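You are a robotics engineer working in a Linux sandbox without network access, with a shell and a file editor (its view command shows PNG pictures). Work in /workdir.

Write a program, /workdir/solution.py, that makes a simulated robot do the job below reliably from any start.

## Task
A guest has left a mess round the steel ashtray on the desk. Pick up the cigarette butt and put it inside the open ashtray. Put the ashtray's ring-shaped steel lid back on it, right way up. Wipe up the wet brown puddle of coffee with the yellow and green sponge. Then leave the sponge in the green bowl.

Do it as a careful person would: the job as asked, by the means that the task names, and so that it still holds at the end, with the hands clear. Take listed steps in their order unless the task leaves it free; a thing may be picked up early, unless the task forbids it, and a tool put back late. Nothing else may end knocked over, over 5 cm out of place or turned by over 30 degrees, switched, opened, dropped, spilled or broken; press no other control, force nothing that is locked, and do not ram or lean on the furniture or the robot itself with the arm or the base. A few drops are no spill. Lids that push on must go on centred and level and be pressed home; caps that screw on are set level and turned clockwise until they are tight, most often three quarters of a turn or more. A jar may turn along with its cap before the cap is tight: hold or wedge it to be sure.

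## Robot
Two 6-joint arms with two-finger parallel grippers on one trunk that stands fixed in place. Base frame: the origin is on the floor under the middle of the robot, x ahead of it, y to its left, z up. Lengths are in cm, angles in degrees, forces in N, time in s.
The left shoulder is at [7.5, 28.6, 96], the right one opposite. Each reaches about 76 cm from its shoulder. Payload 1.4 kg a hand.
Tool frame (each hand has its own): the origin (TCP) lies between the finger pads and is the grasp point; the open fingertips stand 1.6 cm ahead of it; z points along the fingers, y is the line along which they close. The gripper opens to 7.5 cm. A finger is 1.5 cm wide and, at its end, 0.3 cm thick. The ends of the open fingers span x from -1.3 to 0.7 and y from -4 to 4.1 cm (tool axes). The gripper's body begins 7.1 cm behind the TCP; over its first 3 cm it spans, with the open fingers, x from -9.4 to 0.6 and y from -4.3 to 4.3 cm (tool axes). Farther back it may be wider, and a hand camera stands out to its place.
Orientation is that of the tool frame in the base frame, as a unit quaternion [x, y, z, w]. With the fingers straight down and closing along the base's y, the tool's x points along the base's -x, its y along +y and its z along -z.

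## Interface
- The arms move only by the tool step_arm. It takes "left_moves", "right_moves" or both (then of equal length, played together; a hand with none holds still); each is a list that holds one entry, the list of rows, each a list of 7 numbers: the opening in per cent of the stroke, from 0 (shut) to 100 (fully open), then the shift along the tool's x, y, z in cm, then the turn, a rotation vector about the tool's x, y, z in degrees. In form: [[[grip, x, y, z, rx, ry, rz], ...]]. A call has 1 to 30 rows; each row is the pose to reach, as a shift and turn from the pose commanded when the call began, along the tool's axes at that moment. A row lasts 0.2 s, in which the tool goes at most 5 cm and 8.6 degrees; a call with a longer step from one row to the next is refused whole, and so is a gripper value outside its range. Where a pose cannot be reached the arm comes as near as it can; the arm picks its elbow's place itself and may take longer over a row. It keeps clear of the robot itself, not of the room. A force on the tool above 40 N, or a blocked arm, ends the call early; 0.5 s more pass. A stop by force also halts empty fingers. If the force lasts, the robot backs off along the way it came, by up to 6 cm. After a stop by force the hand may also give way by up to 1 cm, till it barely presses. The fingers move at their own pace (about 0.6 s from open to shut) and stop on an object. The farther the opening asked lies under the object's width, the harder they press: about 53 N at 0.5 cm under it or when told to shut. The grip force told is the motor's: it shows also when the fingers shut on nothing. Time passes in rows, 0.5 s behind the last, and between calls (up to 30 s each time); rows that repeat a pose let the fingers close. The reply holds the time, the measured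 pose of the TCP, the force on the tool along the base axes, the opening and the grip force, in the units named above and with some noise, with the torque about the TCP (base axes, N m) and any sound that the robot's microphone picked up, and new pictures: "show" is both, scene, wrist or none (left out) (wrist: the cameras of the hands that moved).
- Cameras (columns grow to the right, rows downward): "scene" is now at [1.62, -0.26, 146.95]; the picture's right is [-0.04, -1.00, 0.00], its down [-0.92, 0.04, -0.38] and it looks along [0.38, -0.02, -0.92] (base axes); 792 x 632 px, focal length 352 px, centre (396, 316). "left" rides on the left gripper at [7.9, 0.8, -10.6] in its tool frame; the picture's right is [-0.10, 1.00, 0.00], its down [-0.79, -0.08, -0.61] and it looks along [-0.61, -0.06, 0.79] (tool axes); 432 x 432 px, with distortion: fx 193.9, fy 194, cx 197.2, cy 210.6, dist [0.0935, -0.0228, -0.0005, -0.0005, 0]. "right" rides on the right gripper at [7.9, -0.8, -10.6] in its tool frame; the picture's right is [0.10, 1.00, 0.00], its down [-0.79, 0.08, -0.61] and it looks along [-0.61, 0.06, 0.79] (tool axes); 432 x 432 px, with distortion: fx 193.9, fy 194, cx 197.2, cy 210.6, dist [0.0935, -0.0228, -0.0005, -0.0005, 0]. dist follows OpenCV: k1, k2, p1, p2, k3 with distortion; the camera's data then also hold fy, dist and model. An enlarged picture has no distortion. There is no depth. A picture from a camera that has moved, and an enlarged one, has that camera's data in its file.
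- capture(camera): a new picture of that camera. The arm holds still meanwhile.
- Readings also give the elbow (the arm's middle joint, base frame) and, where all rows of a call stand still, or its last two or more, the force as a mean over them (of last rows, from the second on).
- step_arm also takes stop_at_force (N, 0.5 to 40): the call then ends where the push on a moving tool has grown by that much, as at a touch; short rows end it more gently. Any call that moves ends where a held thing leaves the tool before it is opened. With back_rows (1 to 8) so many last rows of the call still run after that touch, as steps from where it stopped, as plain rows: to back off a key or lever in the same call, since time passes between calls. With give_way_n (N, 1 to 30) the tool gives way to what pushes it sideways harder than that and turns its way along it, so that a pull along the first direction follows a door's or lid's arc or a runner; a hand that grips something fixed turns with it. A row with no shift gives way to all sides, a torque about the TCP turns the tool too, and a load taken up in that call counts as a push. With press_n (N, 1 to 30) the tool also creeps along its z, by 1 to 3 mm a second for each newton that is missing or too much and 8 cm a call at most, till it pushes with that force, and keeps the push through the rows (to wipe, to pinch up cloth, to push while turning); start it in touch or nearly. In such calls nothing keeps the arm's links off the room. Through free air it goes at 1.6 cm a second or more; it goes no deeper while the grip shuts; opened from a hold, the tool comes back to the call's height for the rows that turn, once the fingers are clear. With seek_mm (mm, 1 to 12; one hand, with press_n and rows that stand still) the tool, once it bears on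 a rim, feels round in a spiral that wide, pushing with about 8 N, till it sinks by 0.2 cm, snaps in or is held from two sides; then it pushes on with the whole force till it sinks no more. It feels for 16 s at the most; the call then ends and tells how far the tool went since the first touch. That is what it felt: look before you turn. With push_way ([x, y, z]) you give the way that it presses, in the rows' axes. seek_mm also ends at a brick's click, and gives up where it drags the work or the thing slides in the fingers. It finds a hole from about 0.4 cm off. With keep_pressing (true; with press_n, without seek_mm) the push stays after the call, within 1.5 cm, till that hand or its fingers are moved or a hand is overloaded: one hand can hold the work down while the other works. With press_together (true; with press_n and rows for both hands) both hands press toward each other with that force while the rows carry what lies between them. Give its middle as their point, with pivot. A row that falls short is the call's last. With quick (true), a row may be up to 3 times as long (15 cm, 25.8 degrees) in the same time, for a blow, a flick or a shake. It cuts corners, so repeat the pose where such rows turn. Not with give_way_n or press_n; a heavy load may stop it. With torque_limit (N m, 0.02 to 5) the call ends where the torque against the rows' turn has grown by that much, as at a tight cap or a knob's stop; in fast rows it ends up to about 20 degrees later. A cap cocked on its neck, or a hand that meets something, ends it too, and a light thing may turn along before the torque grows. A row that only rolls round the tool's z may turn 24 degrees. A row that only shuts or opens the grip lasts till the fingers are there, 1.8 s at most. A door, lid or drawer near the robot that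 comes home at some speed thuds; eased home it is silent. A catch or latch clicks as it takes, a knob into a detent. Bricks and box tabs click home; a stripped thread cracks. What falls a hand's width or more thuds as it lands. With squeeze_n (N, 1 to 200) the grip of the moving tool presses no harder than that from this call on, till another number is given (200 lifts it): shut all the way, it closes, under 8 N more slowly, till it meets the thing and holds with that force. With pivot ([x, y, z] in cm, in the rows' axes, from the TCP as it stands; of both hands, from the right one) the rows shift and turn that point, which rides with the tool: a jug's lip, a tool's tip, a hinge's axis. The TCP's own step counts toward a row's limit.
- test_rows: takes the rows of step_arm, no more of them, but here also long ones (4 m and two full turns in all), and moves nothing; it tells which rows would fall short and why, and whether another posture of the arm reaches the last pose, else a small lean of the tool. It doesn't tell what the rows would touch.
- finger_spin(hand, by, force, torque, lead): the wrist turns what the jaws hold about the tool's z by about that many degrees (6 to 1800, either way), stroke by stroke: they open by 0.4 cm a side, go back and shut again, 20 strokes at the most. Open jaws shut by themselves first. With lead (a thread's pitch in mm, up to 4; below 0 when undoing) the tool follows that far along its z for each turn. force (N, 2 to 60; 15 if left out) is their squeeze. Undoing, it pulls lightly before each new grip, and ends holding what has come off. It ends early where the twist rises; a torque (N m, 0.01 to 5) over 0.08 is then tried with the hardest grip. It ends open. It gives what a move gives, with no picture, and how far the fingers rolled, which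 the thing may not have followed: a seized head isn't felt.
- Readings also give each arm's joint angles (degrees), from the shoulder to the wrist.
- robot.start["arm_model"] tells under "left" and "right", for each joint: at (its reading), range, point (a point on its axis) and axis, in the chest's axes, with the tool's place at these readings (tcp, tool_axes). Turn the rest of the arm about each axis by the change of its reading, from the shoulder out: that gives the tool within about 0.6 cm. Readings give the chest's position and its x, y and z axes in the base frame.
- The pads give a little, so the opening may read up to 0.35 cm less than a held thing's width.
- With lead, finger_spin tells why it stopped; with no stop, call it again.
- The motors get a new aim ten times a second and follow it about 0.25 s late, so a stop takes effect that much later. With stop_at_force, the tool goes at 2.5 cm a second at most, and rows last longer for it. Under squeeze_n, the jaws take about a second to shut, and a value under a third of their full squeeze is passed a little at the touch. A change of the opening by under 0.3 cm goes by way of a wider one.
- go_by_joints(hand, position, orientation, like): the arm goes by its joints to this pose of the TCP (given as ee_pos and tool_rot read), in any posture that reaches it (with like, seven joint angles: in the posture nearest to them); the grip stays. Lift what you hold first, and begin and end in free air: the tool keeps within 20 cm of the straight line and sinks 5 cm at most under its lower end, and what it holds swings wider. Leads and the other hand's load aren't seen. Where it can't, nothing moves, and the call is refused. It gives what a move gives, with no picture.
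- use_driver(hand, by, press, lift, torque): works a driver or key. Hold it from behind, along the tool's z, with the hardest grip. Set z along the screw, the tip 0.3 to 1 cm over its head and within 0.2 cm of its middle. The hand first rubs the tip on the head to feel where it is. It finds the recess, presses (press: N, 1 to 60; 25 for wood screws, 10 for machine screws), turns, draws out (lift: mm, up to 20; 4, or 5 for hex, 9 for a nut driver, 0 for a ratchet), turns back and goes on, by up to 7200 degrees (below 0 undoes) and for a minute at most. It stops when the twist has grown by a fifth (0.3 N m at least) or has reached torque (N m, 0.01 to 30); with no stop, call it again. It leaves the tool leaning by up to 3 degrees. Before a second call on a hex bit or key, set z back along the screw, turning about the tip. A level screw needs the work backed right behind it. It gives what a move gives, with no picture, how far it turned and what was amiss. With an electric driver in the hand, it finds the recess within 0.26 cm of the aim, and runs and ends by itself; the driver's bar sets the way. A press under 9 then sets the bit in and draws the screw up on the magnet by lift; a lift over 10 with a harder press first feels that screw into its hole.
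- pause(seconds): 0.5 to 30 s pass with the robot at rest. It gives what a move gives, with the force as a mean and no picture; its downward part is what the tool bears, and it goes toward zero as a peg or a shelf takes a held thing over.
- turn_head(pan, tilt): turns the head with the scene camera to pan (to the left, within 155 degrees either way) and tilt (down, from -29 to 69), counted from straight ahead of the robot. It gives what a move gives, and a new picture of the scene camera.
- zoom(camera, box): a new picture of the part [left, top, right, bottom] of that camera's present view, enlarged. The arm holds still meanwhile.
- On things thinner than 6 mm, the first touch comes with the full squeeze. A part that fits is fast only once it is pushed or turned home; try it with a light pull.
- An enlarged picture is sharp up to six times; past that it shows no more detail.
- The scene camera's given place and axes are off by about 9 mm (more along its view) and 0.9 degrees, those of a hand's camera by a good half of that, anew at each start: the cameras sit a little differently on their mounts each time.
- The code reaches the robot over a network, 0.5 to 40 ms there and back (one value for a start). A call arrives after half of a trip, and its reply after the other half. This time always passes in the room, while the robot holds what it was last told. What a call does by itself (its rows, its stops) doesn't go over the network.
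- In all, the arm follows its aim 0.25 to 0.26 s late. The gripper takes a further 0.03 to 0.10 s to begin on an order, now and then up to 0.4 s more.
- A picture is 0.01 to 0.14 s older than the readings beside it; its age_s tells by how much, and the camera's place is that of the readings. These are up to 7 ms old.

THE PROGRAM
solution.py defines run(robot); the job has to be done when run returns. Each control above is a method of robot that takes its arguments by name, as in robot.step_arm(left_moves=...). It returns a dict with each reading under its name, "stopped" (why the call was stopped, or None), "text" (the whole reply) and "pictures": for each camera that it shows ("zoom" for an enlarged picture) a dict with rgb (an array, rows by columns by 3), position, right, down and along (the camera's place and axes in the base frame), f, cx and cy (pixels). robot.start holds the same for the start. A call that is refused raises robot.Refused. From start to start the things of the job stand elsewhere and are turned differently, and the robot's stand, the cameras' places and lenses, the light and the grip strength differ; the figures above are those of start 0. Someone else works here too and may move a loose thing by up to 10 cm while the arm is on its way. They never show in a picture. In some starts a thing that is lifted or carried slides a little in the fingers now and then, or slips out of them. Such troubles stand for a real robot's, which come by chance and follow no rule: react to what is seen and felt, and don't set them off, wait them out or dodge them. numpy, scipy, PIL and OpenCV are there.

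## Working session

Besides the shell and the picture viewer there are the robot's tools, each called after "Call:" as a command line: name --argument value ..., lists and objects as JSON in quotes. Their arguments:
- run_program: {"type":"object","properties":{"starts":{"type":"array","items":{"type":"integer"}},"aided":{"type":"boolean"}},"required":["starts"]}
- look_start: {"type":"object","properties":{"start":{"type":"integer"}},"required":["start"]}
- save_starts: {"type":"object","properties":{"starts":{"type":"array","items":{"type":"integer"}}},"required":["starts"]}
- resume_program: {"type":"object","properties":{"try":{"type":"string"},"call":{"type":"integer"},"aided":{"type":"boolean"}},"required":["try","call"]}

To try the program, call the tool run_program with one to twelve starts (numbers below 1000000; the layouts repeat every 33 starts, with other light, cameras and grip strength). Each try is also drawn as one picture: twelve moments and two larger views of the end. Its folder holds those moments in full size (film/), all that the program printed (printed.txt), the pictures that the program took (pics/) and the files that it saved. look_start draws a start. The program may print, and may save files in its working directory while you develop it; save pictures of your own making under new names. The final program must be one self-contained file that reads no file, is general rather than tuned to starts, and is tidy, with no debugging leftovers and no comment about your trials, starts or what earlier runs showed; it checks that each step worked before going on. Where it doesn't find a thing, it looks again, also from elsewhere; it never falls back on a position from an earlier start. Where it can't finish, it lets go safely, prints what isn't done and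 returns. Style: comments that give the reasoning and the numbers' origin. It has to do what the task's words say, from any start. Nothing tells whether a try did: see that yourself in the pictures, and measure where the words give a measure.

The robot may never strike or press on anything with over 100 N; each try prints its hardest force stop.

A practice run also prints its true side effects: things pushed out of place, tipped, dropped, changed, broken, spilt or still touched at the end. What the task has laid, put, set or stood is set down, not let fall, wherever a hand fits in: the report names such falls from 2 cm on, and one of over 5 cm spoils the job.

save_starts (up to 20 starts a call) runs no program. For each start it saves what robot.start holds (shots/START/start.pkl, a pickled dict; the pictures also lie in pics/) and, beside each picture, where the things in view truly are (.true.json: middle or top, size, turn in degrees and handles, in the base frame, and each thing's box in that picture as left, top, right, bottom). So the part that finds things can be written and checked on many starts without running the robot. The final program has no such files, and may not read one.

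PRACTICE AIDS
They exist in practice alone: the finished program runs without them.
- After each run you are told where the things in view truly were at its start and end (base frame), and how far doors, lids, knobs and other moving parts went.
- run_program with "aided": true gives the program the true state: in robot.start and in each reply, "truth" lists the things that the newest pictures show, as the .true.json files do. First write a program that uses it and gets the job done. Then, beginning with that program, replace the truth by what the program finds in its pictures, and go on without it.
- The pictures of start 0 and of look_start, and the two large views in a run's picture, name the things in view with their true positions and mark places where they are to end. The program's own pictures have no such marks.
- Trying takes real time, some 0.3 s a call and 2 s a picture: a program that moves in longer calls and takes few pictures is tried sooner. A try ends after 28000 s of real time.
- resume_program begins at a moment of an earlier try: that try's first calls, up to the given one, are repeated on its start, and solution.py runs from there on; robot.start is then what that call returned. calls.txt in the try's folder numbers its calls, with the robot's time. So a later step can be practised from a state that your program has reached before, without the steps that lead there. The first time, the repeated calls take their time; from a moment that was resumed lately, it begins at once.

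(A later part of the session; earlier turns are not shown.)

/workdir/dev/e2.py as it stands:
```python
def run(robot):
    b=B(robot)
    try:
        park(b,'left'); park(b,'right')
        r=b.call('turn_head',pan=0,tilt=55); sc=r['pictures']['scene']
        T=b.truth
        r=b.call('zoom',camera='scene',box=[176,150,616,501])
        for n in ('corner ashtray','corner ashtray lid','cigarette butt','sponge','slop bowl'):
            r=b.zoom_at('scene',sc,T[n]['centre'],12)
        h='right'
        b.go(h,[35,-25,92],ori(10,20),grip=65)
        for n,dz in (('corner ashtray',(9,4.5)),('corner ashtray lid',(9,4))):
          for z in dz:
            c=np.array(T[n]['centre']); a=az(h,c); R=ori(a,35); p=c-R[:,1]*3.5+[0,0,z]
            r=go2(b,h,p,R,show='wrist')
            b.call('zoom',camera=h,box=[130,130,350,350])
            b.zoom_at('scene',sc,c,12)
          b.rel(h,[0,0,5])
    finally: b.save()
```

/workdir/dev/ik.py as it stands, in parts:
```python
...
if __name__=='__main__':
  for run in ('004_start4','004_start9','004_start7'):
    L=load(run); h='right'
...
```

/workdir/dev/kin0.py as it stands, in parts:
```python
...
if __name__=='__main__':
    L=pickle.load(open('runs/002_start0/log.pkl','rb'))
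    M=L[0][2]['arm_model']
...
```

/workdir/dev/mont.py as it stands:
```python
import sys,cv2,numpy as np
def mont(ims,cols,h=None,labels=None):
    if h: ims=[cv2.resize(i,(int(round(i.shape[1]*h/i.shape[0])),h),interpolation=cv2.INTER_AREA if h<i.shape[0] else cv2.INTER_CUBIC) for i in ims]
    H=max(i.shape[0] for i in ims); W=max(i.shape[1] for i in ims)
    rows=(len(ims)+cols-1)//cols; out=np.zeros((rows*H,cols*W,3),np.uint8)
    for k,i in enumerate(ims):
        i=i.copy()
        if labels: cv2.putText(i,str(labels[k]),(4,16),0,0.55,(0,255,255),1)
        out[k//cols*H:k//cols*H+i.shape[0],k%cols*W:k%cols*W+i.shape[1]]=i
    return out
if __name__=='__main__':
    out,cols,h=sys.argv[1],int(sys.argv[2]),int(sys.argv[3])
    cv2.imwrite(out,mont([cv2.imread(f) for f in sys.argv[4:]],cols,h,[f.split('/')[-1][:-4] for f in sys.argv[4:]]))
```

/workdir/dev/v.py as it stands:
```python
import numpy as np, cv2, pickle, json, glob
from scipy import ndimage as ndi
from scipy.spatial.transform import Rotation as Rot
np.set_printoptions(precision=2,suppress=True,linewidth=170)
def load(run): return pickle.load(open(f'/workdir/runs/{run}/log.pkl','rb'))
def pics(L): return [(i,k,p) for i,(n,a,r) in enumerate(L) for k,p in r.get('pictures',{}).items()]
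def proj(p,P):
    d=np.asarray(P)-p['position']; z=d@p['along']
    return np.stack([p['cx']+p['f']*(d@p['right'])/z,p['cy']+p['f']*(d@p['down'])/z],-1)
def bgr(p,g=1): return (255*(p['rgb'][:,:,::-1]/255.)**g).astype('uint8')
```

```bash
cd /workdir/dev; cat > fit0.py <<'E'
from v import *
from mont import mont
from scipy.optimize import minimize
def edge_field(rgb,s=0.9,k=0.02):
    g=np.log(cv2.GaussianBlur(rgb.astype(np.float32).mean(2),(0,0),s)+15)
    gx=cv2.Sobel(g,cv2.CV_32F,1,0)/8; gy=cv2.Sobel(g,cv2.CV_32F,0,1)/8
    m=gx*gx+gy*gy+k*k
    return np.dstack([(gx*gx-gy*gy)/m,2*gx*gy/m])
def pts(model,cam,c,n=90):
    a0=np.arctan2(*(cam-c)[1::-1]); P=[];T=[];I=[]
    for i,(r,z,lo,hi) in enumerate(model):
        a=(np.arange(n)+.5)/n*360-180; a=np.radians(a[(abs(a)>=lo)&(abs(a)<=hi)])+a0
        P.append(np.c_[r*np.cos(a),r*np.sin(a),a*0+z]); T.append(np.c_[-np.sin(a),np.cos(a),a*0]); I+= [i]*len(a)
    return np.vstack(P),np.vstack(T),np.array(I)
def resp(p,F,P,T,X):
    R=Rot.from_rotvec(np.c_[X[:,3:5],0*X[:,0]],degrees=True).as_matrix().transpose(0,2,1)
    W=P@R+X[:,None,:3]; uv=proj(p,W); d=proj(p,W+0.01*T@R)-uv
    n2=(d*d).sum(-1); c2=(d[...,1]**2-d[...,0]**2)/n2; s2=-2*d[...,0]*d[...,1]/n2
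    S=cv2.remap(F,uv.astype(np.float32),None,cv2.INTER_LINEAR)
    return S[...,0]*c2+S[...,1]*s2
def fit(p,model,c,sig,seed=0,blur=(6,4,3,2,1.5,1,1,.7,.7,.7)):
    rng=np.random.default_rng(seed); F=edge_field(p['rgb']); P,T,I=pts(model,p['position'],c[:3])
    X=np.r_[c,0,0][:5]+rng.normal(size=(6000,5))*sig
    for b in blur:
      Fb=cv2.GaussianBlur(F,(0,0),b)
      for _ in range(2):
        s=resp(p,Fb,P,T,X).mean(1); E=X[np.argsort(-s)[:50]]
        X=np.vstack([E,E[rng.integers(50,size=700)]+rng.multivariate_normal(np.zeros(5),np.cov(E.T)*.5,700)])
    return E[0],s.max()
def draw(p,model,x):
    P,T,I=pts(model,p['position'],x[:3]); im=cv2.resize(bgr(p,.7),None,fx=2,fy=2,interpolation=cv2.INTER_CUBIC)
    uv=proj(p,Rot.from_rotvec([x[3],x[4],0],degrees=True).apply(P)+x[:3])*2+.5
    for u in uv: cv2.circle(im,(int(round(u[0])),int(round(u[1]))),2,(0,0,255),-1)
    c=(uv.min(0)+uv.max(0))/2; r=(uv.max(0)-uv.min(0)).max()*.58
    return cv2.getRectSubPix(im,(int(2*r),int(2*r)),tuple(c))
if __name__=='__main__':
    L0=load('002_start0'); Z0={i:p for i,k,p in pics(L0) if k=='zoom'}; Z5=[p for i,k,p in pics(load('003_start5')) if k=='zoom']
    Z4=[p for i,k,p in pics(load('004_start4')) if k=='zoom']; Z9=[p for i,k,p in pics(load('004_start9')) if k=='zoom']
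    sets={'lid':([[5.05,.05,0,90],[4.97,.85,0,135],[4.05,1.42,0,180],[1.97,1.4,0,75],[1.95,.8,125,180],[4.2,.95,0,90]],
      [(Z0[4],[37.9,-5.3,75]),(Z0[12],[37.9,-5.3,75]),(Z0[31],[40.8,-.1,75]),(Z5[-1],[41.3,-4,75]),(Z4[-2],[37.2,8.3,75]),(Z9[-2],[44.2,4.9,75])]),
      'ash':([[4.5,3.4,0,180]],[(Z0[3],[53.6,-15.8,75]),(Z0[20],[53.6,-15.8,75]),(Z0[24],[53.6,-15.8,75]),(Z0[28],[53.6,-15.8,75]),(Z4[-6],[59.8,-.3,75]),(Z9[-6],[62.8,-12.3,75])])}
    ims=[]
    for n,(model,V) in sets.items():
        model=np.array(model,float)
        X=[fit(p,model,np.array(c,float),[1.2,1.2,1,4,4] if p['rgb'].shape[1]==432 else [1,1,.5,.7,.7]) for p,c in V]
        for (x,s),(p,c) in zip(X,V): print(n,x-np.r_[c,0,0],round(s,2)); ims.append(draw(p,model,x))
    cv2.imwrite('a.png',mont(ims,4,430))
E
time python3 fit0.py
```

```text
lid [-1.04  0.65  0.68 -2.03 -0.91] 0.75
lid [  0.74   1.04  -0.66   4.2  -13.46] 0.73
lid [  2.61   4.3   -2.66 -14.37  14.33] 0.65
lid [ 7.38  7.46 -0.09 -2.26  8.15] 0.63
lid [-0.87  0.66  1.15  3.6  -0.69] 0.63
lid [ 0.23  2.07  1.03  3.76 -3.14] 0.63
ash [-1.66  0.95  1.3   0.39  0.14] 0.85
ash [ 0.66  0.34 -3.64 -7.   -2.48] 0.72
ash [ 0.11  0.25 -3.57 -5.6  -0.71] 0.7
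ash [ 0.21  0.29 -2.71  0.41 -0.43] 0.67
ash [-0.37  0.41  1.41  3.04 -2.18] 0.81
ash [ 2.92  3.81 -3.06 -7.04 12.36] 0.72
real	0m4.088s
user	0m3.691s
sys	0m0.687s
```

View /workdir/dev/a.png

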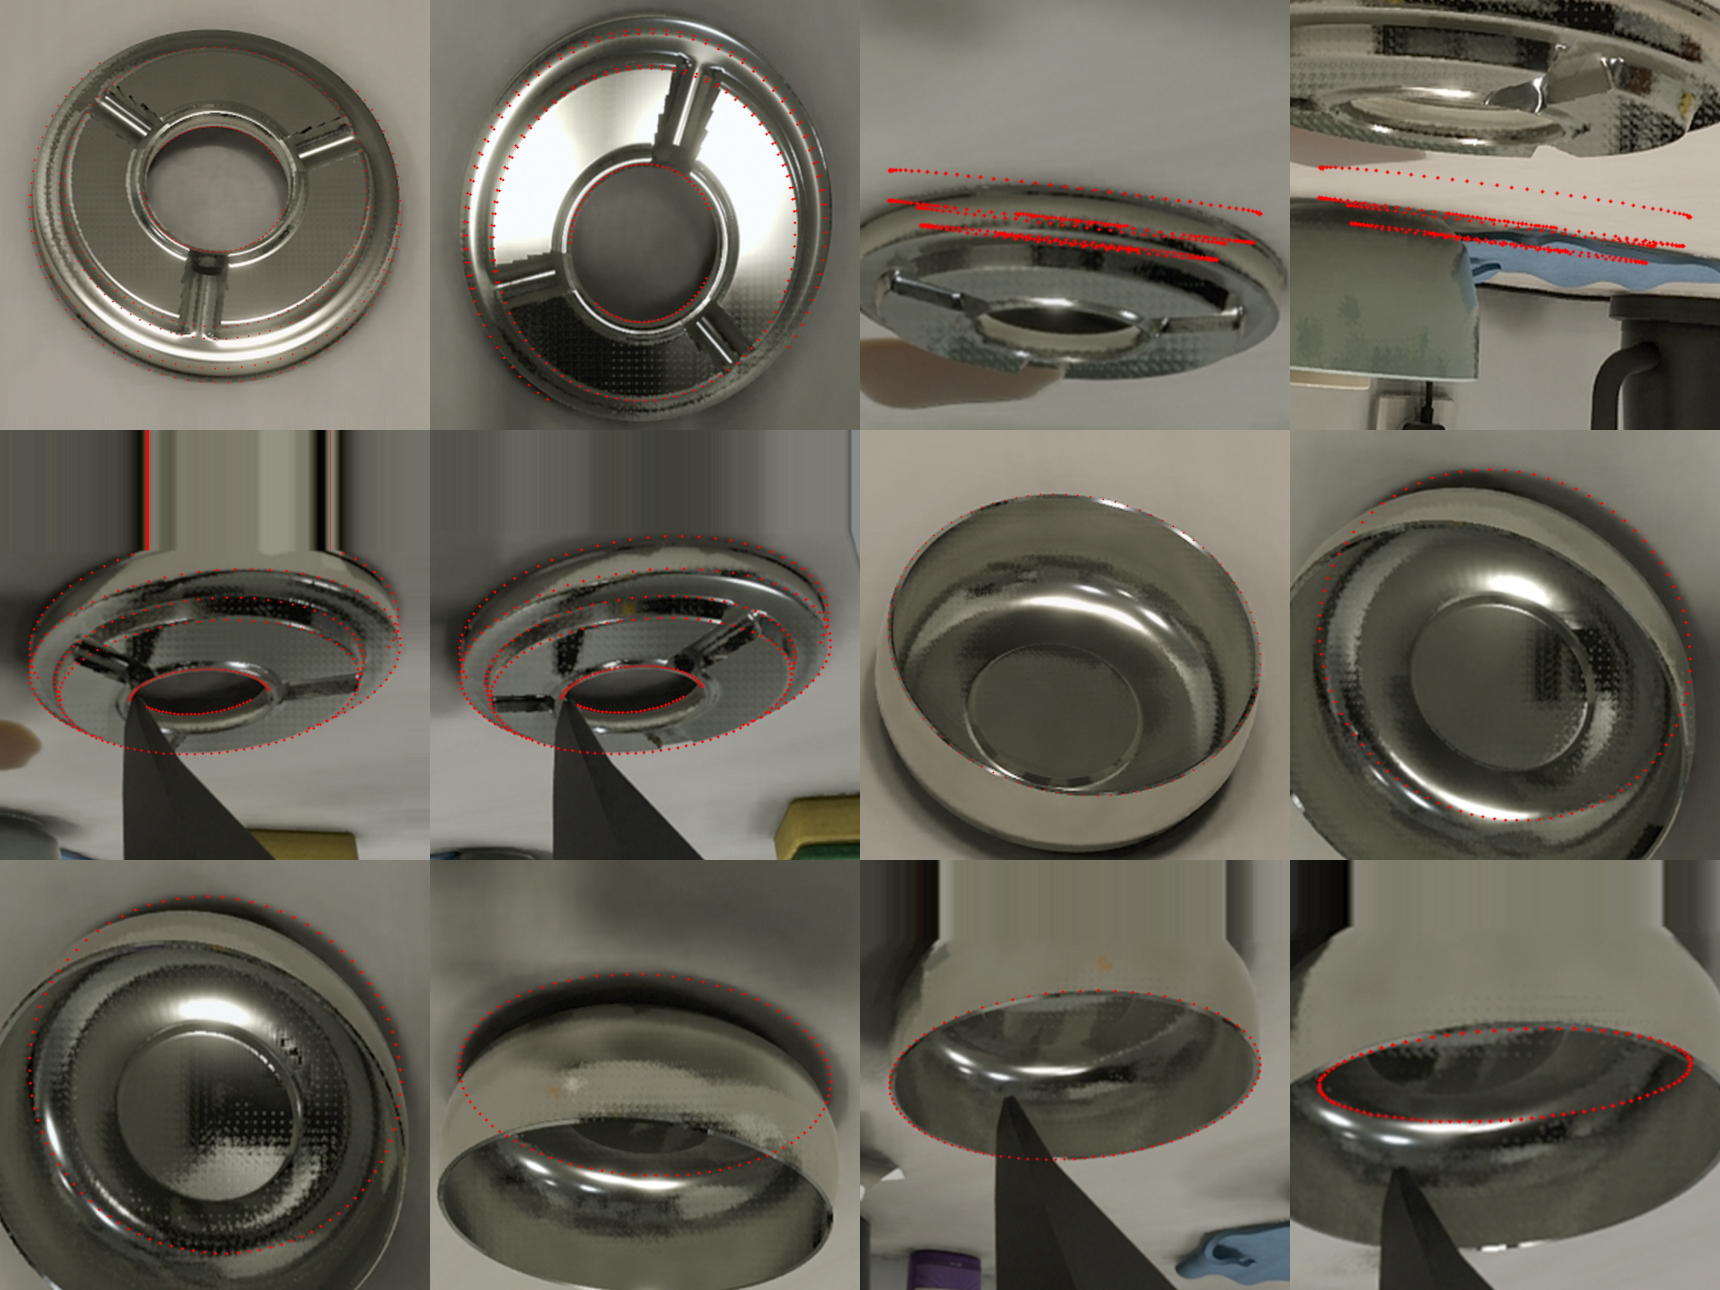

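```bash
cd /workdir/dev; cat > fit1.py <<'E'
from v import *
from mont import mont
def edge_field(rgb,s=1.0,k=0.008):
    g=np.log(rgb.astype(np.float32).mean(2)+15)
    g=cv2.GaussianBlur(g,(0,0),s)
    gx=cv2.Sobel(g,cv2.CV_32F,1,0)/8; gy=cv2.Sobel(g,cv2.CV_32F,0,1)/8
    m=np.hypot(gx,gy)+1e-9; nx,ny=gx/m,gy/m
    v,u=np.indices(m.shape,dtype=np.float32)
    at=lambda d:cv2.remap(gx,u+d*nx,v+d*ny,1)*nx+cv2.remap(gy,u+d*nx,v+d*ny,1)*ny
    sharp=np.maximum(m-np.maximum((at(3)+at(-3))/2,0),0)*((m>=at(1))&(m>=at(-1)))
    w=sharp**2/(sharp**2+k*k)
    return np.dstack([w*(nx*nx-ny*ny),w*2*nx*ny])
def pts(model,cam,c,n=72):
    d=cam-c; a0=np.arctan2(d[1],d[0]); D=np.hypot(*d[:2]); H=d[2]; P=[];T=[];I=[]
    for i,(kind,prof,lo,hi) in enumerate(model):
        a=(np.arange(n)+.5)/n*360-180; a=np.radians(a[(abs(a)>=lo)&(abs(a)<=hi)])
        prof=np.array(prof,float).reshape(-1,2)
        r,z=prof[np.argmax(kind*(prof[:,0]-D*np.cos(a)[:,None])/(H-prof[:,1]),1)].T
        a=a+a0
        P.append(np.c_[r*np.cos(a),r*np.sin(a),z]); T.append(np.c_[-np.sin(a),np.cos(a),a*0]); I+= [i]*len(a)
    return np.vstack(P),np.vstack(T),np.array(I)
def uvs(p,P,X):
    K=np.array([p['f']*p['right']+p['cx']*p['along'],p['f']*p['down']+p['cy']*p['along'],p['along']])
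    M=(K@Rot.from_rotvec(np.c_[X[:,3:5],0*X[:,0]],degrees=True).as_matrix()).astype(np.float32)
    t=((X[:,:3]-p['position'])@K.T).astype(np.float32)
    h=(M.reshape(-1,3)@P.T.astype(np.float32)).reshape(len(X),3,-1)+t[:,:,None]
    return h[:,0]/h[:,2],h[:,1]/h[:,2]
def fit(p,model,c,sig,seed=0):
    rng=np.random.default_rng(seed); F=edge_field(p['rgb']); P,T,I=pts(model,p['position'],c[:3]); sig=np.array(sig,float)
    x0=np.r_[c,0,0][:5]
    uv=lambda P,x:np.stack(uvs(p,P,x[None]),-1)[0]
    d=uv(P+.05*T,x0)-uv(P,x0); N=np.c_[d[:,1],-d[:,0]]/np.hypot(*d.T)[:,None]
    W=np.c_[N[:,0]**2-N[:,1]**2,2*N[:,0]*N[:,1]].ravel()/len(P)
    J=np.stack([((uv(P,x0+e*.05)-uv(P,x0))*N).sum(1)/.05 for e in np.eye(5)],1); A=J.T@J/len(P)
    def score(Fb,X): return cv2.remap(Fb,*uvs(p,P,X),1).reshape(len(X),-1)@W-0.004*(((X-x0)/sig)**2).sum(1)
    X=x0+rng.normal(size=(20000,5))*sig
    for b,keep in ((4,200),(2.5,80),(1.6,25),(1.1,6)):
        Fb=cv2.GaussianBlur(F,(0,0),b)*(2.5*b); X=X[np.argsort(-score(Fb,X))[:keep]]
        for st in (.8,.6,.5,.4,.3,.2,.15):
            C=np.linalg.cholesky(np.linalg.inv(A/b**2+np.diag(1/sig**2)))*st
            Y=X[:,None]+rng.normal(size=(keep,2400//keep,5))@C.T; Y[:,0]=X
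            s=score(Fb,Y.reshape(-1,5)).reshape(keep,-1); X=Y[np.arange(keep),s.argmax(1)]
    s=s.max(1); return X[s.argmax()],s.max()
def draw(p,model,x):
    P,T,I=pts(model,p['position'],x[:3]); im=cv2.resize(bgr(p,.7),None,fx=2,fy=2,interpolation=cv2.INTER_CUBIC)
    uv=proj(p,Rot.from_rotvec([x[3],x[4],0],degrees=True).apply(P)+x[:3])*2+.5
    for u in uv: cv2.circle(im,(int(round(u[0])),int(round(u[1]))),2,(0,0,255),-1)
    c=(uv.min(0)+uv.max(0))/2; r=(uv.max(0)-uv.min(0)).max()*.55
    return cv2.getRectSubPix(im,(int(2*r),int(2*r)),tuple(c))
L0=load('002_start0'); Z0={i:p for i,k,p in pics(L0) if k=='zoom'}; Z5=[p for i,k,p in pics(load('003_start5')) if k=='zoom']
Z4=[p for i,k,p in pics(load('004_start4')) if k=='zoom']; Z9=[p for i,k,p in pics(load('004_start9')) if k=='zoom']
sets={'lid':([(1,[[5.05,.05],[4.95,.85],[4.05,1.42]],0,180),(1,[4.05,1.42],0,130),(-1,[[2.05,1.47],[1.92,1.3],[1.92,.8]],0,180),(1,[4.2,.95],0,80)],
  [(Z0[4],[37.9,-5.3,75]),(Z0[12],[37.9,-5.3,75]),(Z0[31],[40.8,-.1,75]),(Z5[-1],[41.3,-4,75]),(Z4[-2],[37.2,8.3,75]),(Z9[-2],[44.2,4.9,75])]),
  'ash':([(1,[4.5,3.4],0,180),(1,[[3.2,0.05],[3.8,.3],[4.25,.7],[4.55,1.3],[4.65,2]],0,85)],[(Z0[3],[53.6,-15.8,75]),(Z0[20],[53.6,-15.8,75]),(Z0[24],[53.6,-15.8,75]),(Z0[28],[53.6,-15.8,75]),(Z4[-6],[59.8,-.3,75]),(Z9[-6],[62.8,-12.3,75])])}
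if __name__=='__main__':
    ims=[]
    for n,(model,V) in sets.items():
        X=[fit(p,model,np.array(c,float),[1.2,1.2,1,4,4] if p['rgb'].shape[1]==432 else [1,1,.7,.7,.7]) for p,c in V]
        for (x,s),(p,c) in zip(X,V): print(n,x-np.r_[c,0,0],round(s,2)); ims.append(draw(p,model,x))
    cv2.imwrite('a.png',mont(ims,4,430))
E
time python3 fit1.py
```

```text
lid [-1.1   0.68  0.75 -0.87  0.17] 0.6
lid [ 0.44  1.   -0.06  1.41  0.13] 0.6
lid [ 0.14  0.59  1.17  2.34 -1.13] 0.52
lid [-0.57 -0.79 -0.86 -0.48  2.65] 0.5
lid [-0.95  0.56  1.21  3.   -1.11] 0.53
lid [ 0.22  2.08  1.06  3.24 -3.53] 0.53
ash [-1.75  0.98  1.42  0.38  1.28] 0.62
ash [ 0.42  0.76  0.79  2.01 -1.28] 0.75
ash [ 0.18  0.46  0.35  0.44 -0.39] 0.8
ash [ 0.28  0.31  0.84  2.63 -1.48] 0.64
ash [-0.35  0.44  1.4   3.04 -2.11] 0.55
ash [ 0.95  1.19  0.93  1.72 -3.55] 0.56
real	0m3.597s
user	0m5.077s
sys	0m0.591s
```

View /workdir/dev/a.png

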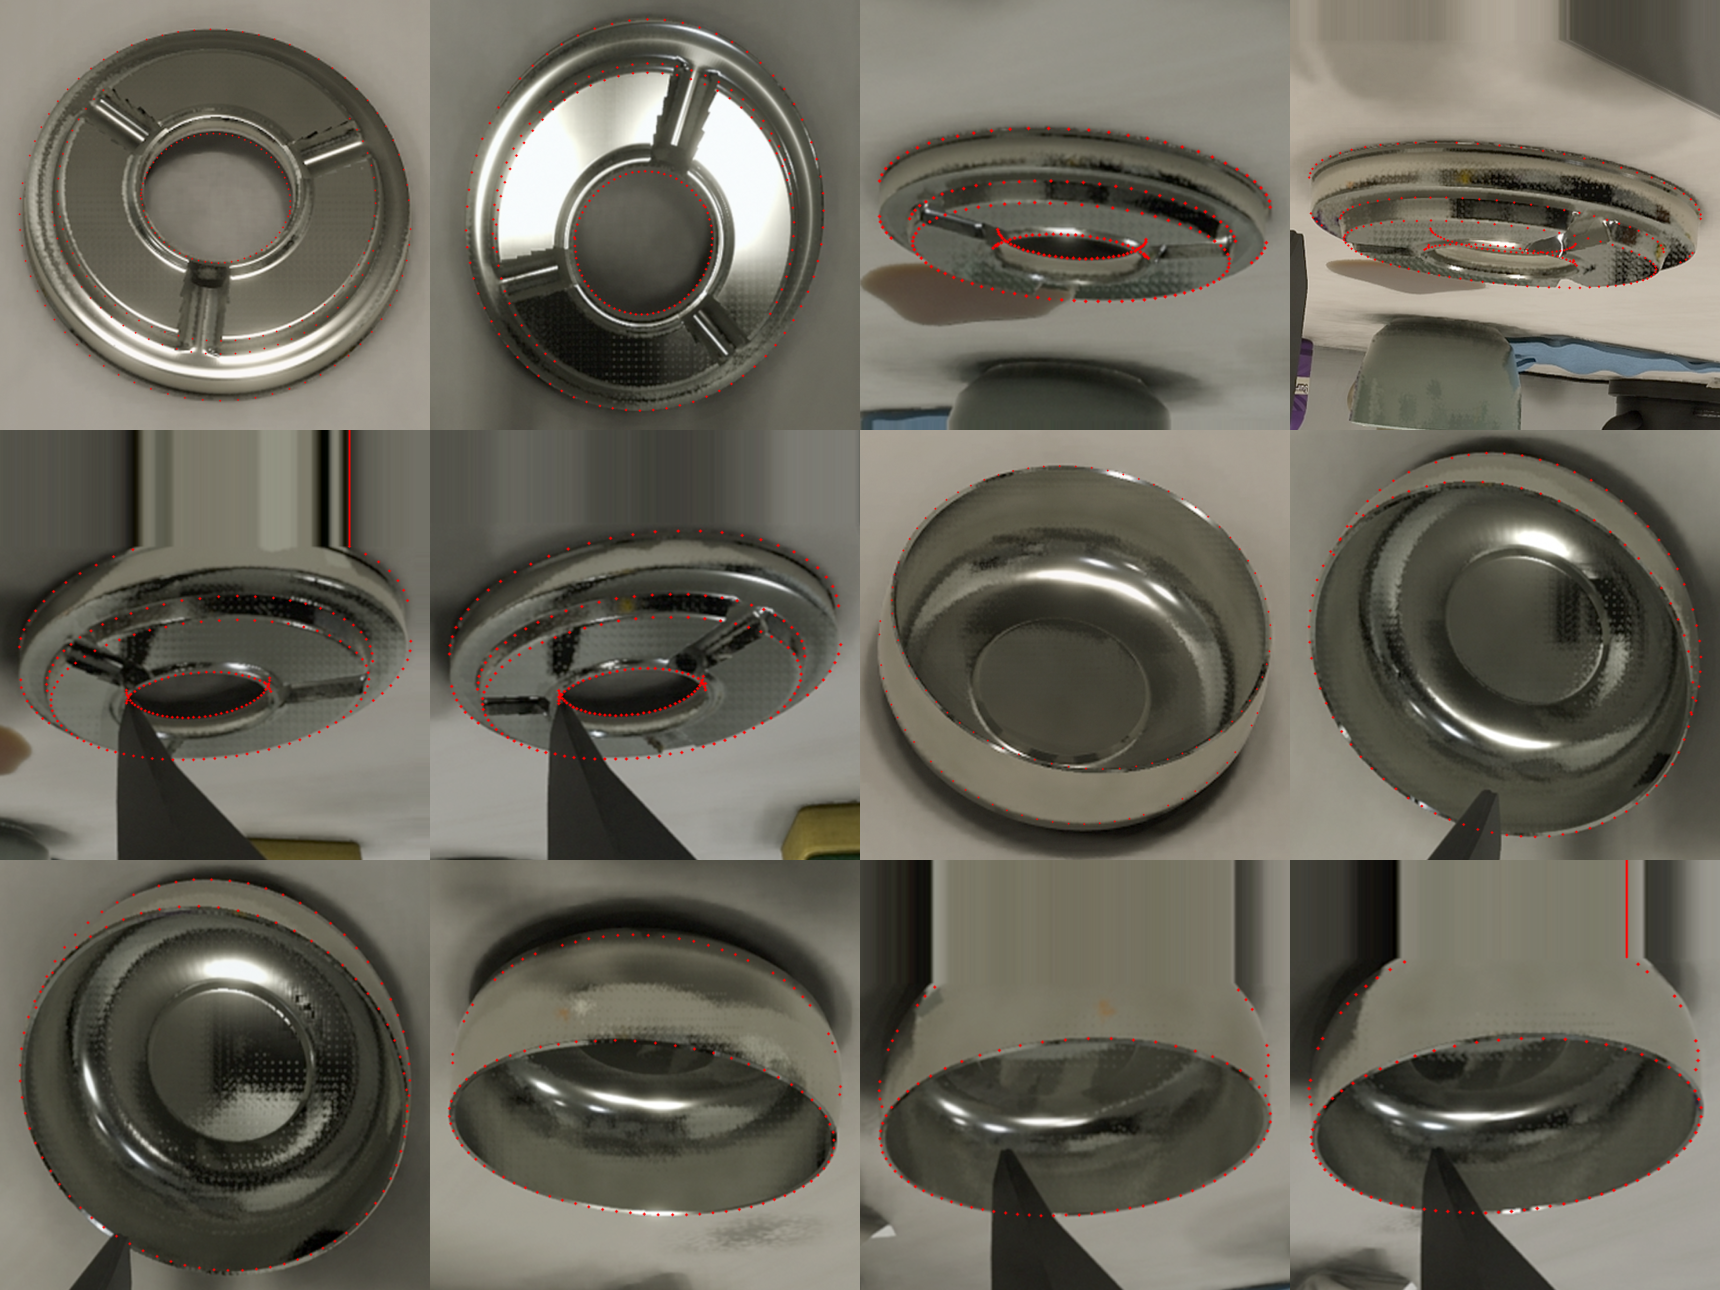

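```bash
cd /workdir/dev; cat > prof.py <<'E'
from fit1 import *
import copy
def truthof(L):
    T={}
    for n,a,r in L:
        for t in r.get('truth',[]): T[t['name']]=t
    return T
sets['bowl']=([(1,[5.7,6.95],0,180),(1,[5.35,6.95],0,180),(1,[[3.2,0.05],[4.2,.6],[5,1.6],[5.4,3.5],[5.7,6.95]],0,85)],[])
nm={'lid':'corner ashtray lid','ash':'corner ashtray','bowl':'slop bowl'}
for s in (1,3,4,7,9,15):
    L=load(f'004_start{s}'); Z=[p for i,k,p in pics(L) if k=='zoom']; T=truthof(L)
    for n,i in (('ash',-6),('lid',-2)):
        if s not in (4,9): sets[n][1].insert(0,(Z[i],T[nm[n]]['centre'][:2]+[75]))
    for n,i in (('ash',1),('lid',2),('bowl',5)): sets[n][1].append((Z[i],T[nm[n]]['centre'][:2]+[75]))
rng=np.random.default_rng(0); ims=[]
for n,(model,V) in sets.items():
    model=[[k,np.array(p,float).reshape(-1,2),a,b] for k,p,a,b in model]
    FF=[cv2.GaussianBlur(edge_field(p['rgb']),(0,0),1.2)*3 for p,c in V]
    for it in range(5):
        X=[fit(p,model,np.array(c,float),[1.2,1.2,1,4,4] if p['rgb'].shape[1]==432 else [1.2,1.2,1.2,1,1]) for p,c in V]
        def tot(m):
            t=0
            for (x,_),(p,c),F in zip(X,V,FF):
                R=Rot.from_rotvec([x[3],x[4],0],degrees=True)
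                P,T,I=pts(m,R.inv().apply(p['position']-x[:3]),np.zeros(3)); u,v=uvs(p,P,x[None]); u2,v2=uvs(p,P+.05*T,x[None])
                a=np.arctan2(v2-v,u2-u)+np.pi/2; S=cv2.remap(F,u,v,1); t+=(S[...,0]*np.cos(2*a)+S[...,1]*np.sin(2*a)).mean()
            return t/len(V)
        if it==4: break
        for j,part in enumerate(model):
            best=tot([part])
            for k in range(40*len(part[1])):
                q=copy.deepcopy(part); i=rng.integers(len(q[1])); q[1][i]+=rng.normal(size=2)*.04
                s=tot([q])
                if s>best+5e-4: best=s; part=q
            model[j]=part
    for part in model: print(n,part[1].round(2).tolist(),round(tot([part]),2))
    for (x,s),(p,c) in list(zip(X,V))[-6:]: print(n,x-np.r_[c,0,0],round(s,2))
    print([round(float(s),2) for x,s in X])
    if n=='bowl': cv2.imwrite('a.png',mont([draw(p,model,x) for (x,s),(p,c) in zip(X,V)],6,280))
E
time python3 prof.py
```

```text
lid [[5.01, 0.02], [4.92, 0.89], [3.91, 1.42]] 0.8
lid [[4.06, 1.38]] 0.61
lid [[2.11, 1.53], [2.08, 1.17], [1.94, 0.83]] 0.72
lid [[4.31, 0.99]] 0.65
lid [-0.76  1.   -0.12  0.41 -0.15] 0.79
lid [ 0.66 -0.15 -1.32 -0.14  0.36] 0.8
lid [ 2.2   0.3  -0.01  0.37 -0.48] 0.71
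lid [-1.84  0.08  3.01  0.38  0.27] 0.8
lid [-0.22 -1.53  1.62  0.34 -0.14] 0.74
lid [-1.28  0.85 -0.9   0.32  1.36] 0.78
[0.53, 0.64, 0.53, 0.58, 0.74, 0.67, 0.6, 0.58, 0.56, 0.59, 0.79, 0.8, 0.71, 0.8, 0.74, 0.78]
ash [[4.5, 3.4]] 0.76
ash [[3.2, 0.05], [3.79, 0.48], [4.38, 0.93], [4.58, 1.23], [4.66, 1.98]] 0.65
ash [-1.15  1.26  0.47  0.03 -1.05] 0.75
ash [-0.41 -0.16 -0.38 -0.23  0.71] 0.73
ash [1.16 0.32 1.25 0.25 0.36] 0.76
ash [-2.49  0.24  3.72  0.31 -0.27] 0.74
ash [-0.7  -1.72  1.98 -1.13 -0.83] 0.69
ash [-1.28  1.   -1.45  0.05  1.12] 0.74
[0.49, 0.55, 0.56, 0.6, 0.76, 0.74, 0.8, 0.74, 0.57, 0.59, 0.75, 0.73, 0.76, 0.74, 0.69, 0.74]
bowl [[5.72, 6.98]] 0.92
bowl [[5.34, 6.96]] 0.92
bowl [[3.2, 0.05], [4.2, 0.62], [4.74, 1.22], [5.46, 3.67], [5.72, 6.82]] 0.95
bowl [-1.18  1.01  0.69  3.52 -1.68] 0.82
bowl [ 0.66 -0.49 -1.   -0.02 -0.22] 0.88
bowl [ 1.78  0.07  0.72  0.37 -0.87] 0.88
bowl [-2.19 -0.21  3.72  0.58 -0.87] 0.86
bowl [-0.3  -2.08  2.3  -1.74 -3.68] 0.8
bowl [-1.71  1.01 -0.84  1.82 -0.59] 0.88
[0.82, 0.88, 0.88, 0.86, 0.8, 0.88]
real	0m44.082s
user	1m16.832s
sys	0m3.137s
```

```bash
cd /workdir/dev; cat > tips.py <<'E'
from v import *
out={'left':[],'right':[]}
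for s in range(20):
    d=pickle.load(open(f'../shots/{s}/start.pkl','rb'))
    for h in out:
        p=d['pictures'][h]; R=Rot.from_quat(d[h+'_tool_rot']).as_matrix(); t=np.array(d[h+'_ee_pos'])
        C=R.T@np.c_[p['right'],p['down'],p['along']]; c=R.T@(p['position']-t)
        g=cv2.resize(p['rgb'].mean(2),None,fx=4,fy=4,interpolation=cv2.INTER_LINEAR); row=[]
        for sg in (-1,1):
            q=C.T@(np.array([.3,sg*3.9,1.6])-c); u,v=(np.array([p['cx'],p['cy']])+p['f']*q[:2]/q[2])*4
            u,v=int(u),int(v); w=g[v-60:v+90,u-70:u+70]; lo=np.percentile(w,3); hi=np.median(w[:40])
            lab,n=ndi.label(w<lo+.4*(hi-lo)); k=np.bincount(lab[-1][lab[-1]>0]).argmax(); ys,xs=np.nonzero(lab==k); m=ys<ys.min()+6
            if ys.min()==0 or hi<50: row+=[np.nan]*2; continue
            uv=(np.array([xs[m].mean()+u-70,ys.min()+v-60])+.5)/4-.5
            n=cv2.undistortPoints(uv[None,None],np.array([[p['f'],0,p['cx']],[0,p['fy'],p['cy']],[0,0,1]]),p['dist'])[0,0]
            r=C@np.r_[n,1]; row+=list((c+r*(1.6-c[2])/r[2])[:2])
        out[h].append(row)
for h in out: a=np.array(out[h]); print(h,np.nanmean(a,0),np.nanstd(a,0),np.isnan(a).sum(0))
print(c,C)
from mont import mont
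ims=[]
for s in (1,3,4,7,9,15):
    L=load(f'004_start{s}'); Z=[p for i,k,p in pics(L) if k=='zoom']; ims.append(bgr(Z[0]))
    im=cv2.GaussianBlur(Z[0]['rgb'].astype(np.float32),(0,0),.7); T={t['name']:t for n,a,r in L[:6] for t in r.get('truth',[])}
    g=np.mgrid[42:65:1.,-35:35:1.,75:76].reshape(3,-1).T; uv=proj(Z[0],g).astype(int); desk=np.median(im[uv[:,1],uv[:,0]],0)
    o=[]
    for i,f in ((3,lambda l:(l[...,0]-l[...,1]>.25)&(l[...,0]>0)),(4,lambda l:l[...,1]-l[...,0]>.35),(4,lambda l:(l[...,1]-l[...,2]>.6)&(abs(l[...,0]-l[...,1]-.15)<.2)),(5,lambda l:(l[...,1]-l[...,0]>.12)&(l[...,2]-l[...,1]<.17)),(0,lambda l:(l[...,1]-l[...,0]>.2)&(l[...,2]-l[...,1]>.17)),(0,lambda l:(l[...,0]-l[...,1]>.3)&(l[...,1]-l[...,2]>.2)&(l[...,0]<0))):
        l=np.log((cv2.GaussianBlur(Z[i]['rgb'].astype(np.float32),(0,0),.7)+4)/(desk+4)); x=l[f(l)]; o.append(np.median(np.c_[x[:,0],x[:,0]-x[:,1],x[:,1]-x[:,2]],0))
    print(s,desk.round(),*o)
cv2.imwrite('a.png',mont(ims,3,440))
E
python3 tips.py
```

```text
left [ 0.69 -4.21  0.64  3.93] [0.46 0.46 0.42 0.38] [4 4 9 9]
right [ 0.44 -3.87  0.56  4.05] [0.44 0.28 0.48 0.3 ] [1 1 1 1]
[  7.95  -0.73 -10.6 ] [[ 0.1  -0.79 -0.61]
 [ 1.    0.08  0.06]
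 [ 0.   -0.61  0.79]]
1 [130. 128. 122.] [0.08 0.34 0.7 ] [-1.44 -0.6   0.42] [-0.75  0.09  0.78] [-0.92 -0.21  0.03] [-0.82 -0.34 -0.28] [-0.75  0.49  0.93]
3 [142. 142. 136.] [0.07 0.35 0.73] [-1.34 -0.59  0.42] [-0.57  0.09  0.79] [-0.87 -0.22  0.04] [-0.78 -0.33 -0.27] [-0.79  0.5   0.93]
4 [141. 136. 124.] [0.09 0.34 0.71] [-1.44 -0.59  0.42] [-0.73  0.12  0.83] [-0.88 -0.21  0.04] [-0.79 -0.33 -0.28] [-0.69  0.45  0.66]
7 [140. 131. 110.] [nan nan nan] [-1.54 -0.59  0.44] [-0.89  0.12  0.84] [-1.04 -0.2   0.06] [-0.84 -0.33 -0.26] [-0.84  0.56  0.71]
9 [151. 148. 137.] [0.   0.35 0.73] [-1.42 -0.59  0.43] [-0.71  0.09  0.8 ] [-0.98 -0.2   0.05] [-0.84 -0.33 -0.27] [-0.74  0.49  0.78]
15 [158. 144. 121.] [0.09 0.3  0.73] [-1.39 -0.59  0.45] [-0.66  0.1   0.82] [-0.84 -0.2   0.06] [-0.76 -0.32 -0.27] [-0.71  0.5   0.97]
numpy/_core/fromnumeric.py:3860: RuntimeWarning: Mean of empty slice.
  return _methods._mean(a, axis=axis, dtype=dtype,
numpy/_core/_methods.py:136: RuntimeWarning: invalid value encountered in divide
  ret = um.true_divide(
```

View /workdir/dev/a.png

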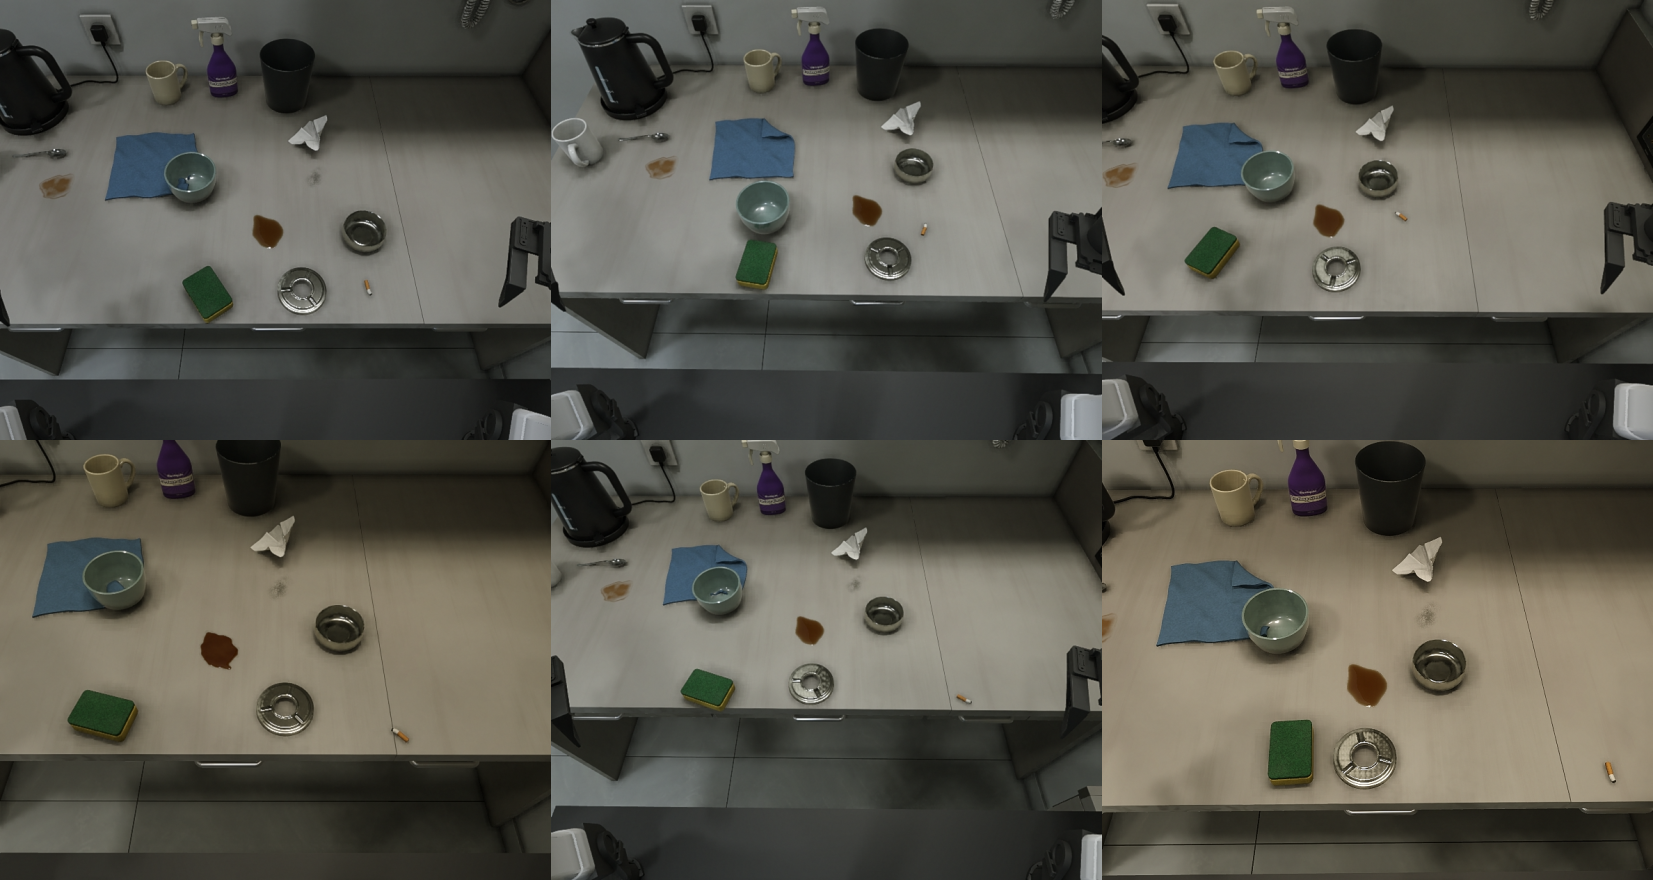

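```bash
cd /workdir/dev; cat > p1_arm.py <<'E'
import cv2
import numpy as np
from scipy import ndimage
from scipy.optimize import least_squares
from scipy.spatial.transform import Rotation

UP = np.array([0.0, 0.0, 1.0])


class Trouble(Exception):
    """A step did not work; the hand withdraws and the desk is looked at anew."""


def turn(vector):
    """Rotation matrix of a rotation vector in degrees."""
    return Rotation.from_rotvec(vector, degrees=True).as_matrix()


def turn_of(matrix):
    return Rotation.from_matrix(matrix).as_rotvec(degrees=True)


def heading(yaw):
    return turn(yaw * UP)[:, 0]


def yaw_of(vector):
    return np.degrees(np.arctan2(vector[1], vector[0]))


def wrap(angle, period=360.0):
    return (angle + period / 2) % period - period / 2


def norm(vector):
    return np.linalg.norm(vector, axis=-1)


def at_height(point, z):
    return np.array([point[0], point[1], z])


def tool_axes(yaw, lean):
    """Fingers down, then leaned to point towards yaw; they close along a level line."""
    return turn(yaw * UP) @ turn([0, -lean, 0]) @ np.diag([-1.0, 1.0, -1.0])


def levelling(normal):
    """The least rotation that makes this direction point up."""
    axis = np.cross(normal, UP)
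    return turn(axis / max(norm(axis), 1e-9) * np.degrees(np.arctan2(norm(axis), normal[2])))


# ---------------------------------------------------------------- the arms

STROKE = 7.5
# Link lengths, read from robot.start["arm_model"] with the joints set square.
SHOULDER_OUT, UPPER_ARM, FOREARM, FOREARM_KINK = 2.0, 26.4, 25.224, 13.76
WRIST_LINK, HAND_LENGTH, HAND_OFFSET = 7.4, 16.63, 4.4
# Joint friction leaves each joint behind its command by at least about this (degrees).
JOINT_LAG = np.array([0.1, 0.5, 0.45, 0.35, 0.2, 0.15])
# Joint errors under these move the fingers by less than 0.5 mm and are left alone.
JOINT_SLACK = np.array([0.04, 0.06, 0.08, 0.12, 0.15, 0.4])


class Arm:
    """One arm. Poses are (TCP, axes), with the axes corrected by the sag that the camera saw."""

    def __init__(self, robot, name):
        self.robot, self.name = robot, name
        self.side = 1 if name == "left" else -1
        model = robot.start["arm_model"][name]
        self.base = at_height(model["point"][0], 0) + np.round(robot.start["chest position"], 1)
        self.reading = robot.start
        self.command = self.read_pose()
        self.opening = STROKE
        self.sag = np.eye(3)

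    def read_pose(self):
        return (np.array(self.reading[self.name + "_ee_pos"]),
                Rotation.from_quat(self.reading[self.name + "_tool_rot"]).as_matrix())

    @property
    def position(self):
        return self.read_pose()[0]

    @property
    def axes(self):
        position, axes = self.read_pose()
        return self.sag_at(position) @ axes

    @property
    def width(self):
        return self.reading[self.name + "_width"]

    @property
    def force(self):
        return np.array(self.reading.get(self.name + "_mean force") or self.reading[self.name + "_force"])

    def azimuth(self, point):
        return yaw_of(point - self.base)

    def sag_at(self, point):
        """The sag comes from the joints, so it swings round with the arm's plane."""
        swing = turn(self.azimuth(point) * UP)
        return swing @ self.sag @ swing.T

    def joints(self, position, axes):
        """Inverse kinematics: swing, shoulder, elbow, wrist pitch, wrist yaw, roll (degrees)."""
        wrist = position - axes @ [HAND_OFFSET, 0, HAND_LENGTH] - self.base
        swing = yaw_of(wrist)
        x, _, z = (turn(-swing * UP) @ axes).T
        lean = np.arctan2(z[0], -z[2])
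        out = norm(wrist[:2]) - WRIST_LINK * np.sin(lean) - SHOULDER_OUT
        up = wrist[2] + WRIST_LINK * np.cos(lean)
        cosine = (out ** 2 + up ** 2 - UPPER_ARM ** 2 - FOREARM ** 2) / (2 * UPPER_ARM * FOREARM)
        bend = np.arccos(np.clip(cosine, -1, 1))
        shoulder = np.arctan2(out, up) - np.arctan2(FOREARM * np.sin(bend), UPPER_ARM + FOREARM * np.cos(bend))
        unrolled = np.array([-np.cos(lean), 0, -np.sin(lean)])
        roll = np.arctan2(np.cross(unrolled, x) @ z, unrolled @ x)
        shoulder, bend, lean, sideways, roll = np.degrees([shoulder, bend, lean, np.arcsin(z[1]), roll])
        elbow = bend + FOREARM_KINK
        return np.array([swing, shoulder, elbow, 180 - shoulder - elbow - lean, sideways, roll])

    def pose_of(self, joints):
        """Forward kinematics, the inverse of joints()."""
        swing, shoulder, elbow, pitch, sideways, roll = joints
        plane = turn(swing * UP)
        link = tool_axes(swing, 180 - shoulder - elbow - pitch)
        axes = link @ turn([-sideways, 0, 0]) @ turn(roll * UP)
        reach = (UPPER_ARM * turn([0, shoulder, 0]) @ UP
                 + FOREARM * turn([0, shoulder + elbow - FOREARM_KINK, 0]) @ UP + [SHOULDER_OUT, 0, 0])
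        return self.base + plane @ reach + WRIST_LINK * link[:, 2] + axes @ [HAND_OFFSET, 0, HAND_LENGTH], axes

    def joints_for(self, position, axes):
        return self.joints(position, self.sag_at(position).T @ axes)

    def play(self, poses, **options):
        """Sends commanded poses as rows, and keeps track of the command that the rows start from."""
        for first in range(0, len(poses), 30):
            origin, frame = self.command
            part = poses[first:first + 30]
            grip = np.clip(100 * self.opening / STROKE, 0, 100)
            rows = [np.r_[grip, frame.T @ (p - origin), turn_of(frame.T @ a)].tolist() for p, a in part]
            self.reading = self.robot.step_arm(**{self.name + "_moves": [rows]}, **options)
            self.command = part[-1]
            if self.reading["stopped"] or "out of reach" in self.reading["text"]:
                self.command = self.read_pose()
                raise Trouble(self.reading["stopped"] or f"the {self.name} arm fell short")

    def move(self, position, axes=None, pace=3.0):
        """Goes in a straight line, at most pace cm a row, each joint led by its friction lag."""
        start, here = self.position, self.joints(*self.read_pose())
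        there = self.joints_for(position, self.axes if axes is None else axes)
        frames = [self.pose_of(here + (there - here) * s)[1] for s in np.linspace(0, 1, 9)]
        angle = 8 * max(norm(turn_of(a.T @ b)) for a, b in zip(frames, frames[1:]))
        count = int(np.ceil(1.3 * max(norm(position - start) / pace, angle / 6.5, 0.1)))
        even = np.arange(1, count + 1) / count
        poses, before = [], here
        for s in even - 0.3 * np.sin(2 * np.pi * even) / (2 * np.pi):
            joints = self.joints(start + (position - start) * s, self.pose_of(here + (there - here) * s)[1])
            poses.append(self.pose_of(joints + np.clip(4 * (joints - before), -JOINT_LAG, JOINT_LAG)))
            before = joints
        self.play(poses + poses[-1:] * 2)

    def nudge(self, position, axes):
        """One small correction: each joint that is off gets the lead that it needs to break loose."""
        goal, here = self.joints_for(position, axes), self.joints(*self.read_pose())
        command = self.joints(*self.command)
        way = np.sign(goal - here)
        led = goal + way * np.maximum(way * (command - here), JOINT_LAG)
        change = np.where(abs(goal - here) > JOINT_SLACK, led - command, 0)
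        count = int(np.ceil(abs(change).max() / 1.5 + 0.01))
        poses = [self.pose_of(command + change * (i + 1) / count) for i in range(count)]
        self.play(poses + poses[-1:] * 2)

    def settle(self, position, axes, within=0.15, tries=6):
        for _ in range(tries):
            if norm(position - self.position) < within and norm(turn_of(axes @ self.axes.T)) < 1:
                break
            self.nudge(position, axes)
E
cat > log.py <<'E'


_run = run
def run(robot):
    import pickle, traceback, builtins, time
    log=[('start',{},robot.start)]; out=open('notes.txt','w')
    np.set_printoptions(precision=2,suppress=True,linewidth=200)
    class P:
        start=robot.start; Refused=robot.Refused
        def __getattr__(s,n):
            def f(**k):
                r=getattr(robot,n)(**k); log.append((n,k,r)); return r
            return f
    def note(*a): builtins.print(len(log)-1,*[round(float(x),2) if isinstance(x,(float,np.floating)) else x for x in a],file=out,flush=True)
    def pr(*a): note('PRINT',*a); builtins.print(*a)
    globals()['note']=note; globals()['print']=pr
    try: _run(P())
    except BaseException: note(traceback.format_exc()); raise
    finally:
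        note('cpu',time.process_time())
        for n,k,r in log:
            for p in r.get('pictures',{}).values(): p['png']=cv2.imencode('.png',p.pop('rgb'))[1]
        pickle.dump(log,open('log.pkl','wb'))
E
cat >> v.py <<'E'
_load=load
def load(run):
    L=_load(run)
    for n,k,r in L:
        for p in r.get('pictures',{}).values():
            if 'png' in p: p['rgb']=cv2.imdecode(p.pop('png'),1)
    return L
E
cat > e4.py <<'E'
def run(robot):
    a=Arm(robot,'right'); rng=np.random.default_rng(0); a.opening=2.5
    a.move(np.array([36,-32,90.]),tool_axes(0,10))
    for x,y,yaw,lean in ((42,-38,0,0),(44,-38,-70,0),(42,-38,-10,35),(55,-38,-10,35),(66,-38,-8,40)):
        p=np.array([x,y,80.]); R=tool_axes(yaw,lean)
        a.move(p+[0,0,4],R); e1=a.position-p-[0,0,4]; a.move(p,R); note('move',x,yaw,lean,e1,a.position-p,a.joints(p,R))
        for k in range(4):
            t=p+rng.normal(size=3)*(.3 if k else 0); E=[norm(a.position-t)]
            for i in range(4): a.nudge(t,R); E.append(norm(a.position-t))
            note('  settle',np.array(E))
        a.settle(p,R)
        for z in np.arange(78.5,74,-.25):
            a.nudge(at_height(p,z),R); note('   d',z,a.position-at_height(p,0),a.command[0][2]-a.position[2],a.force)
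            if a.force[2]>7: break
        a.move(p+[0,0,4],R)
E
cat p1_arm.py e4.py log.py > ../solution.py; python3 -c "
from p1_arm import *
import pickle
class R: start=pickle.load(open('../shots/0/start.pkl','rb'))
a=Arm(R,'left'); q=np.array([20,30,70,10,25,-80.]); print(a.joints(*a.pose_of(q)),a.base,a.joints(*a.read_pose()))"
```

```text
[ 20.  30.  70.  10.  25. -80.] [ 6. 30. 96.] [-42.87526698  14.87344167  80.38150979  84.5704502    0.31753202
 -42.64560035]
```

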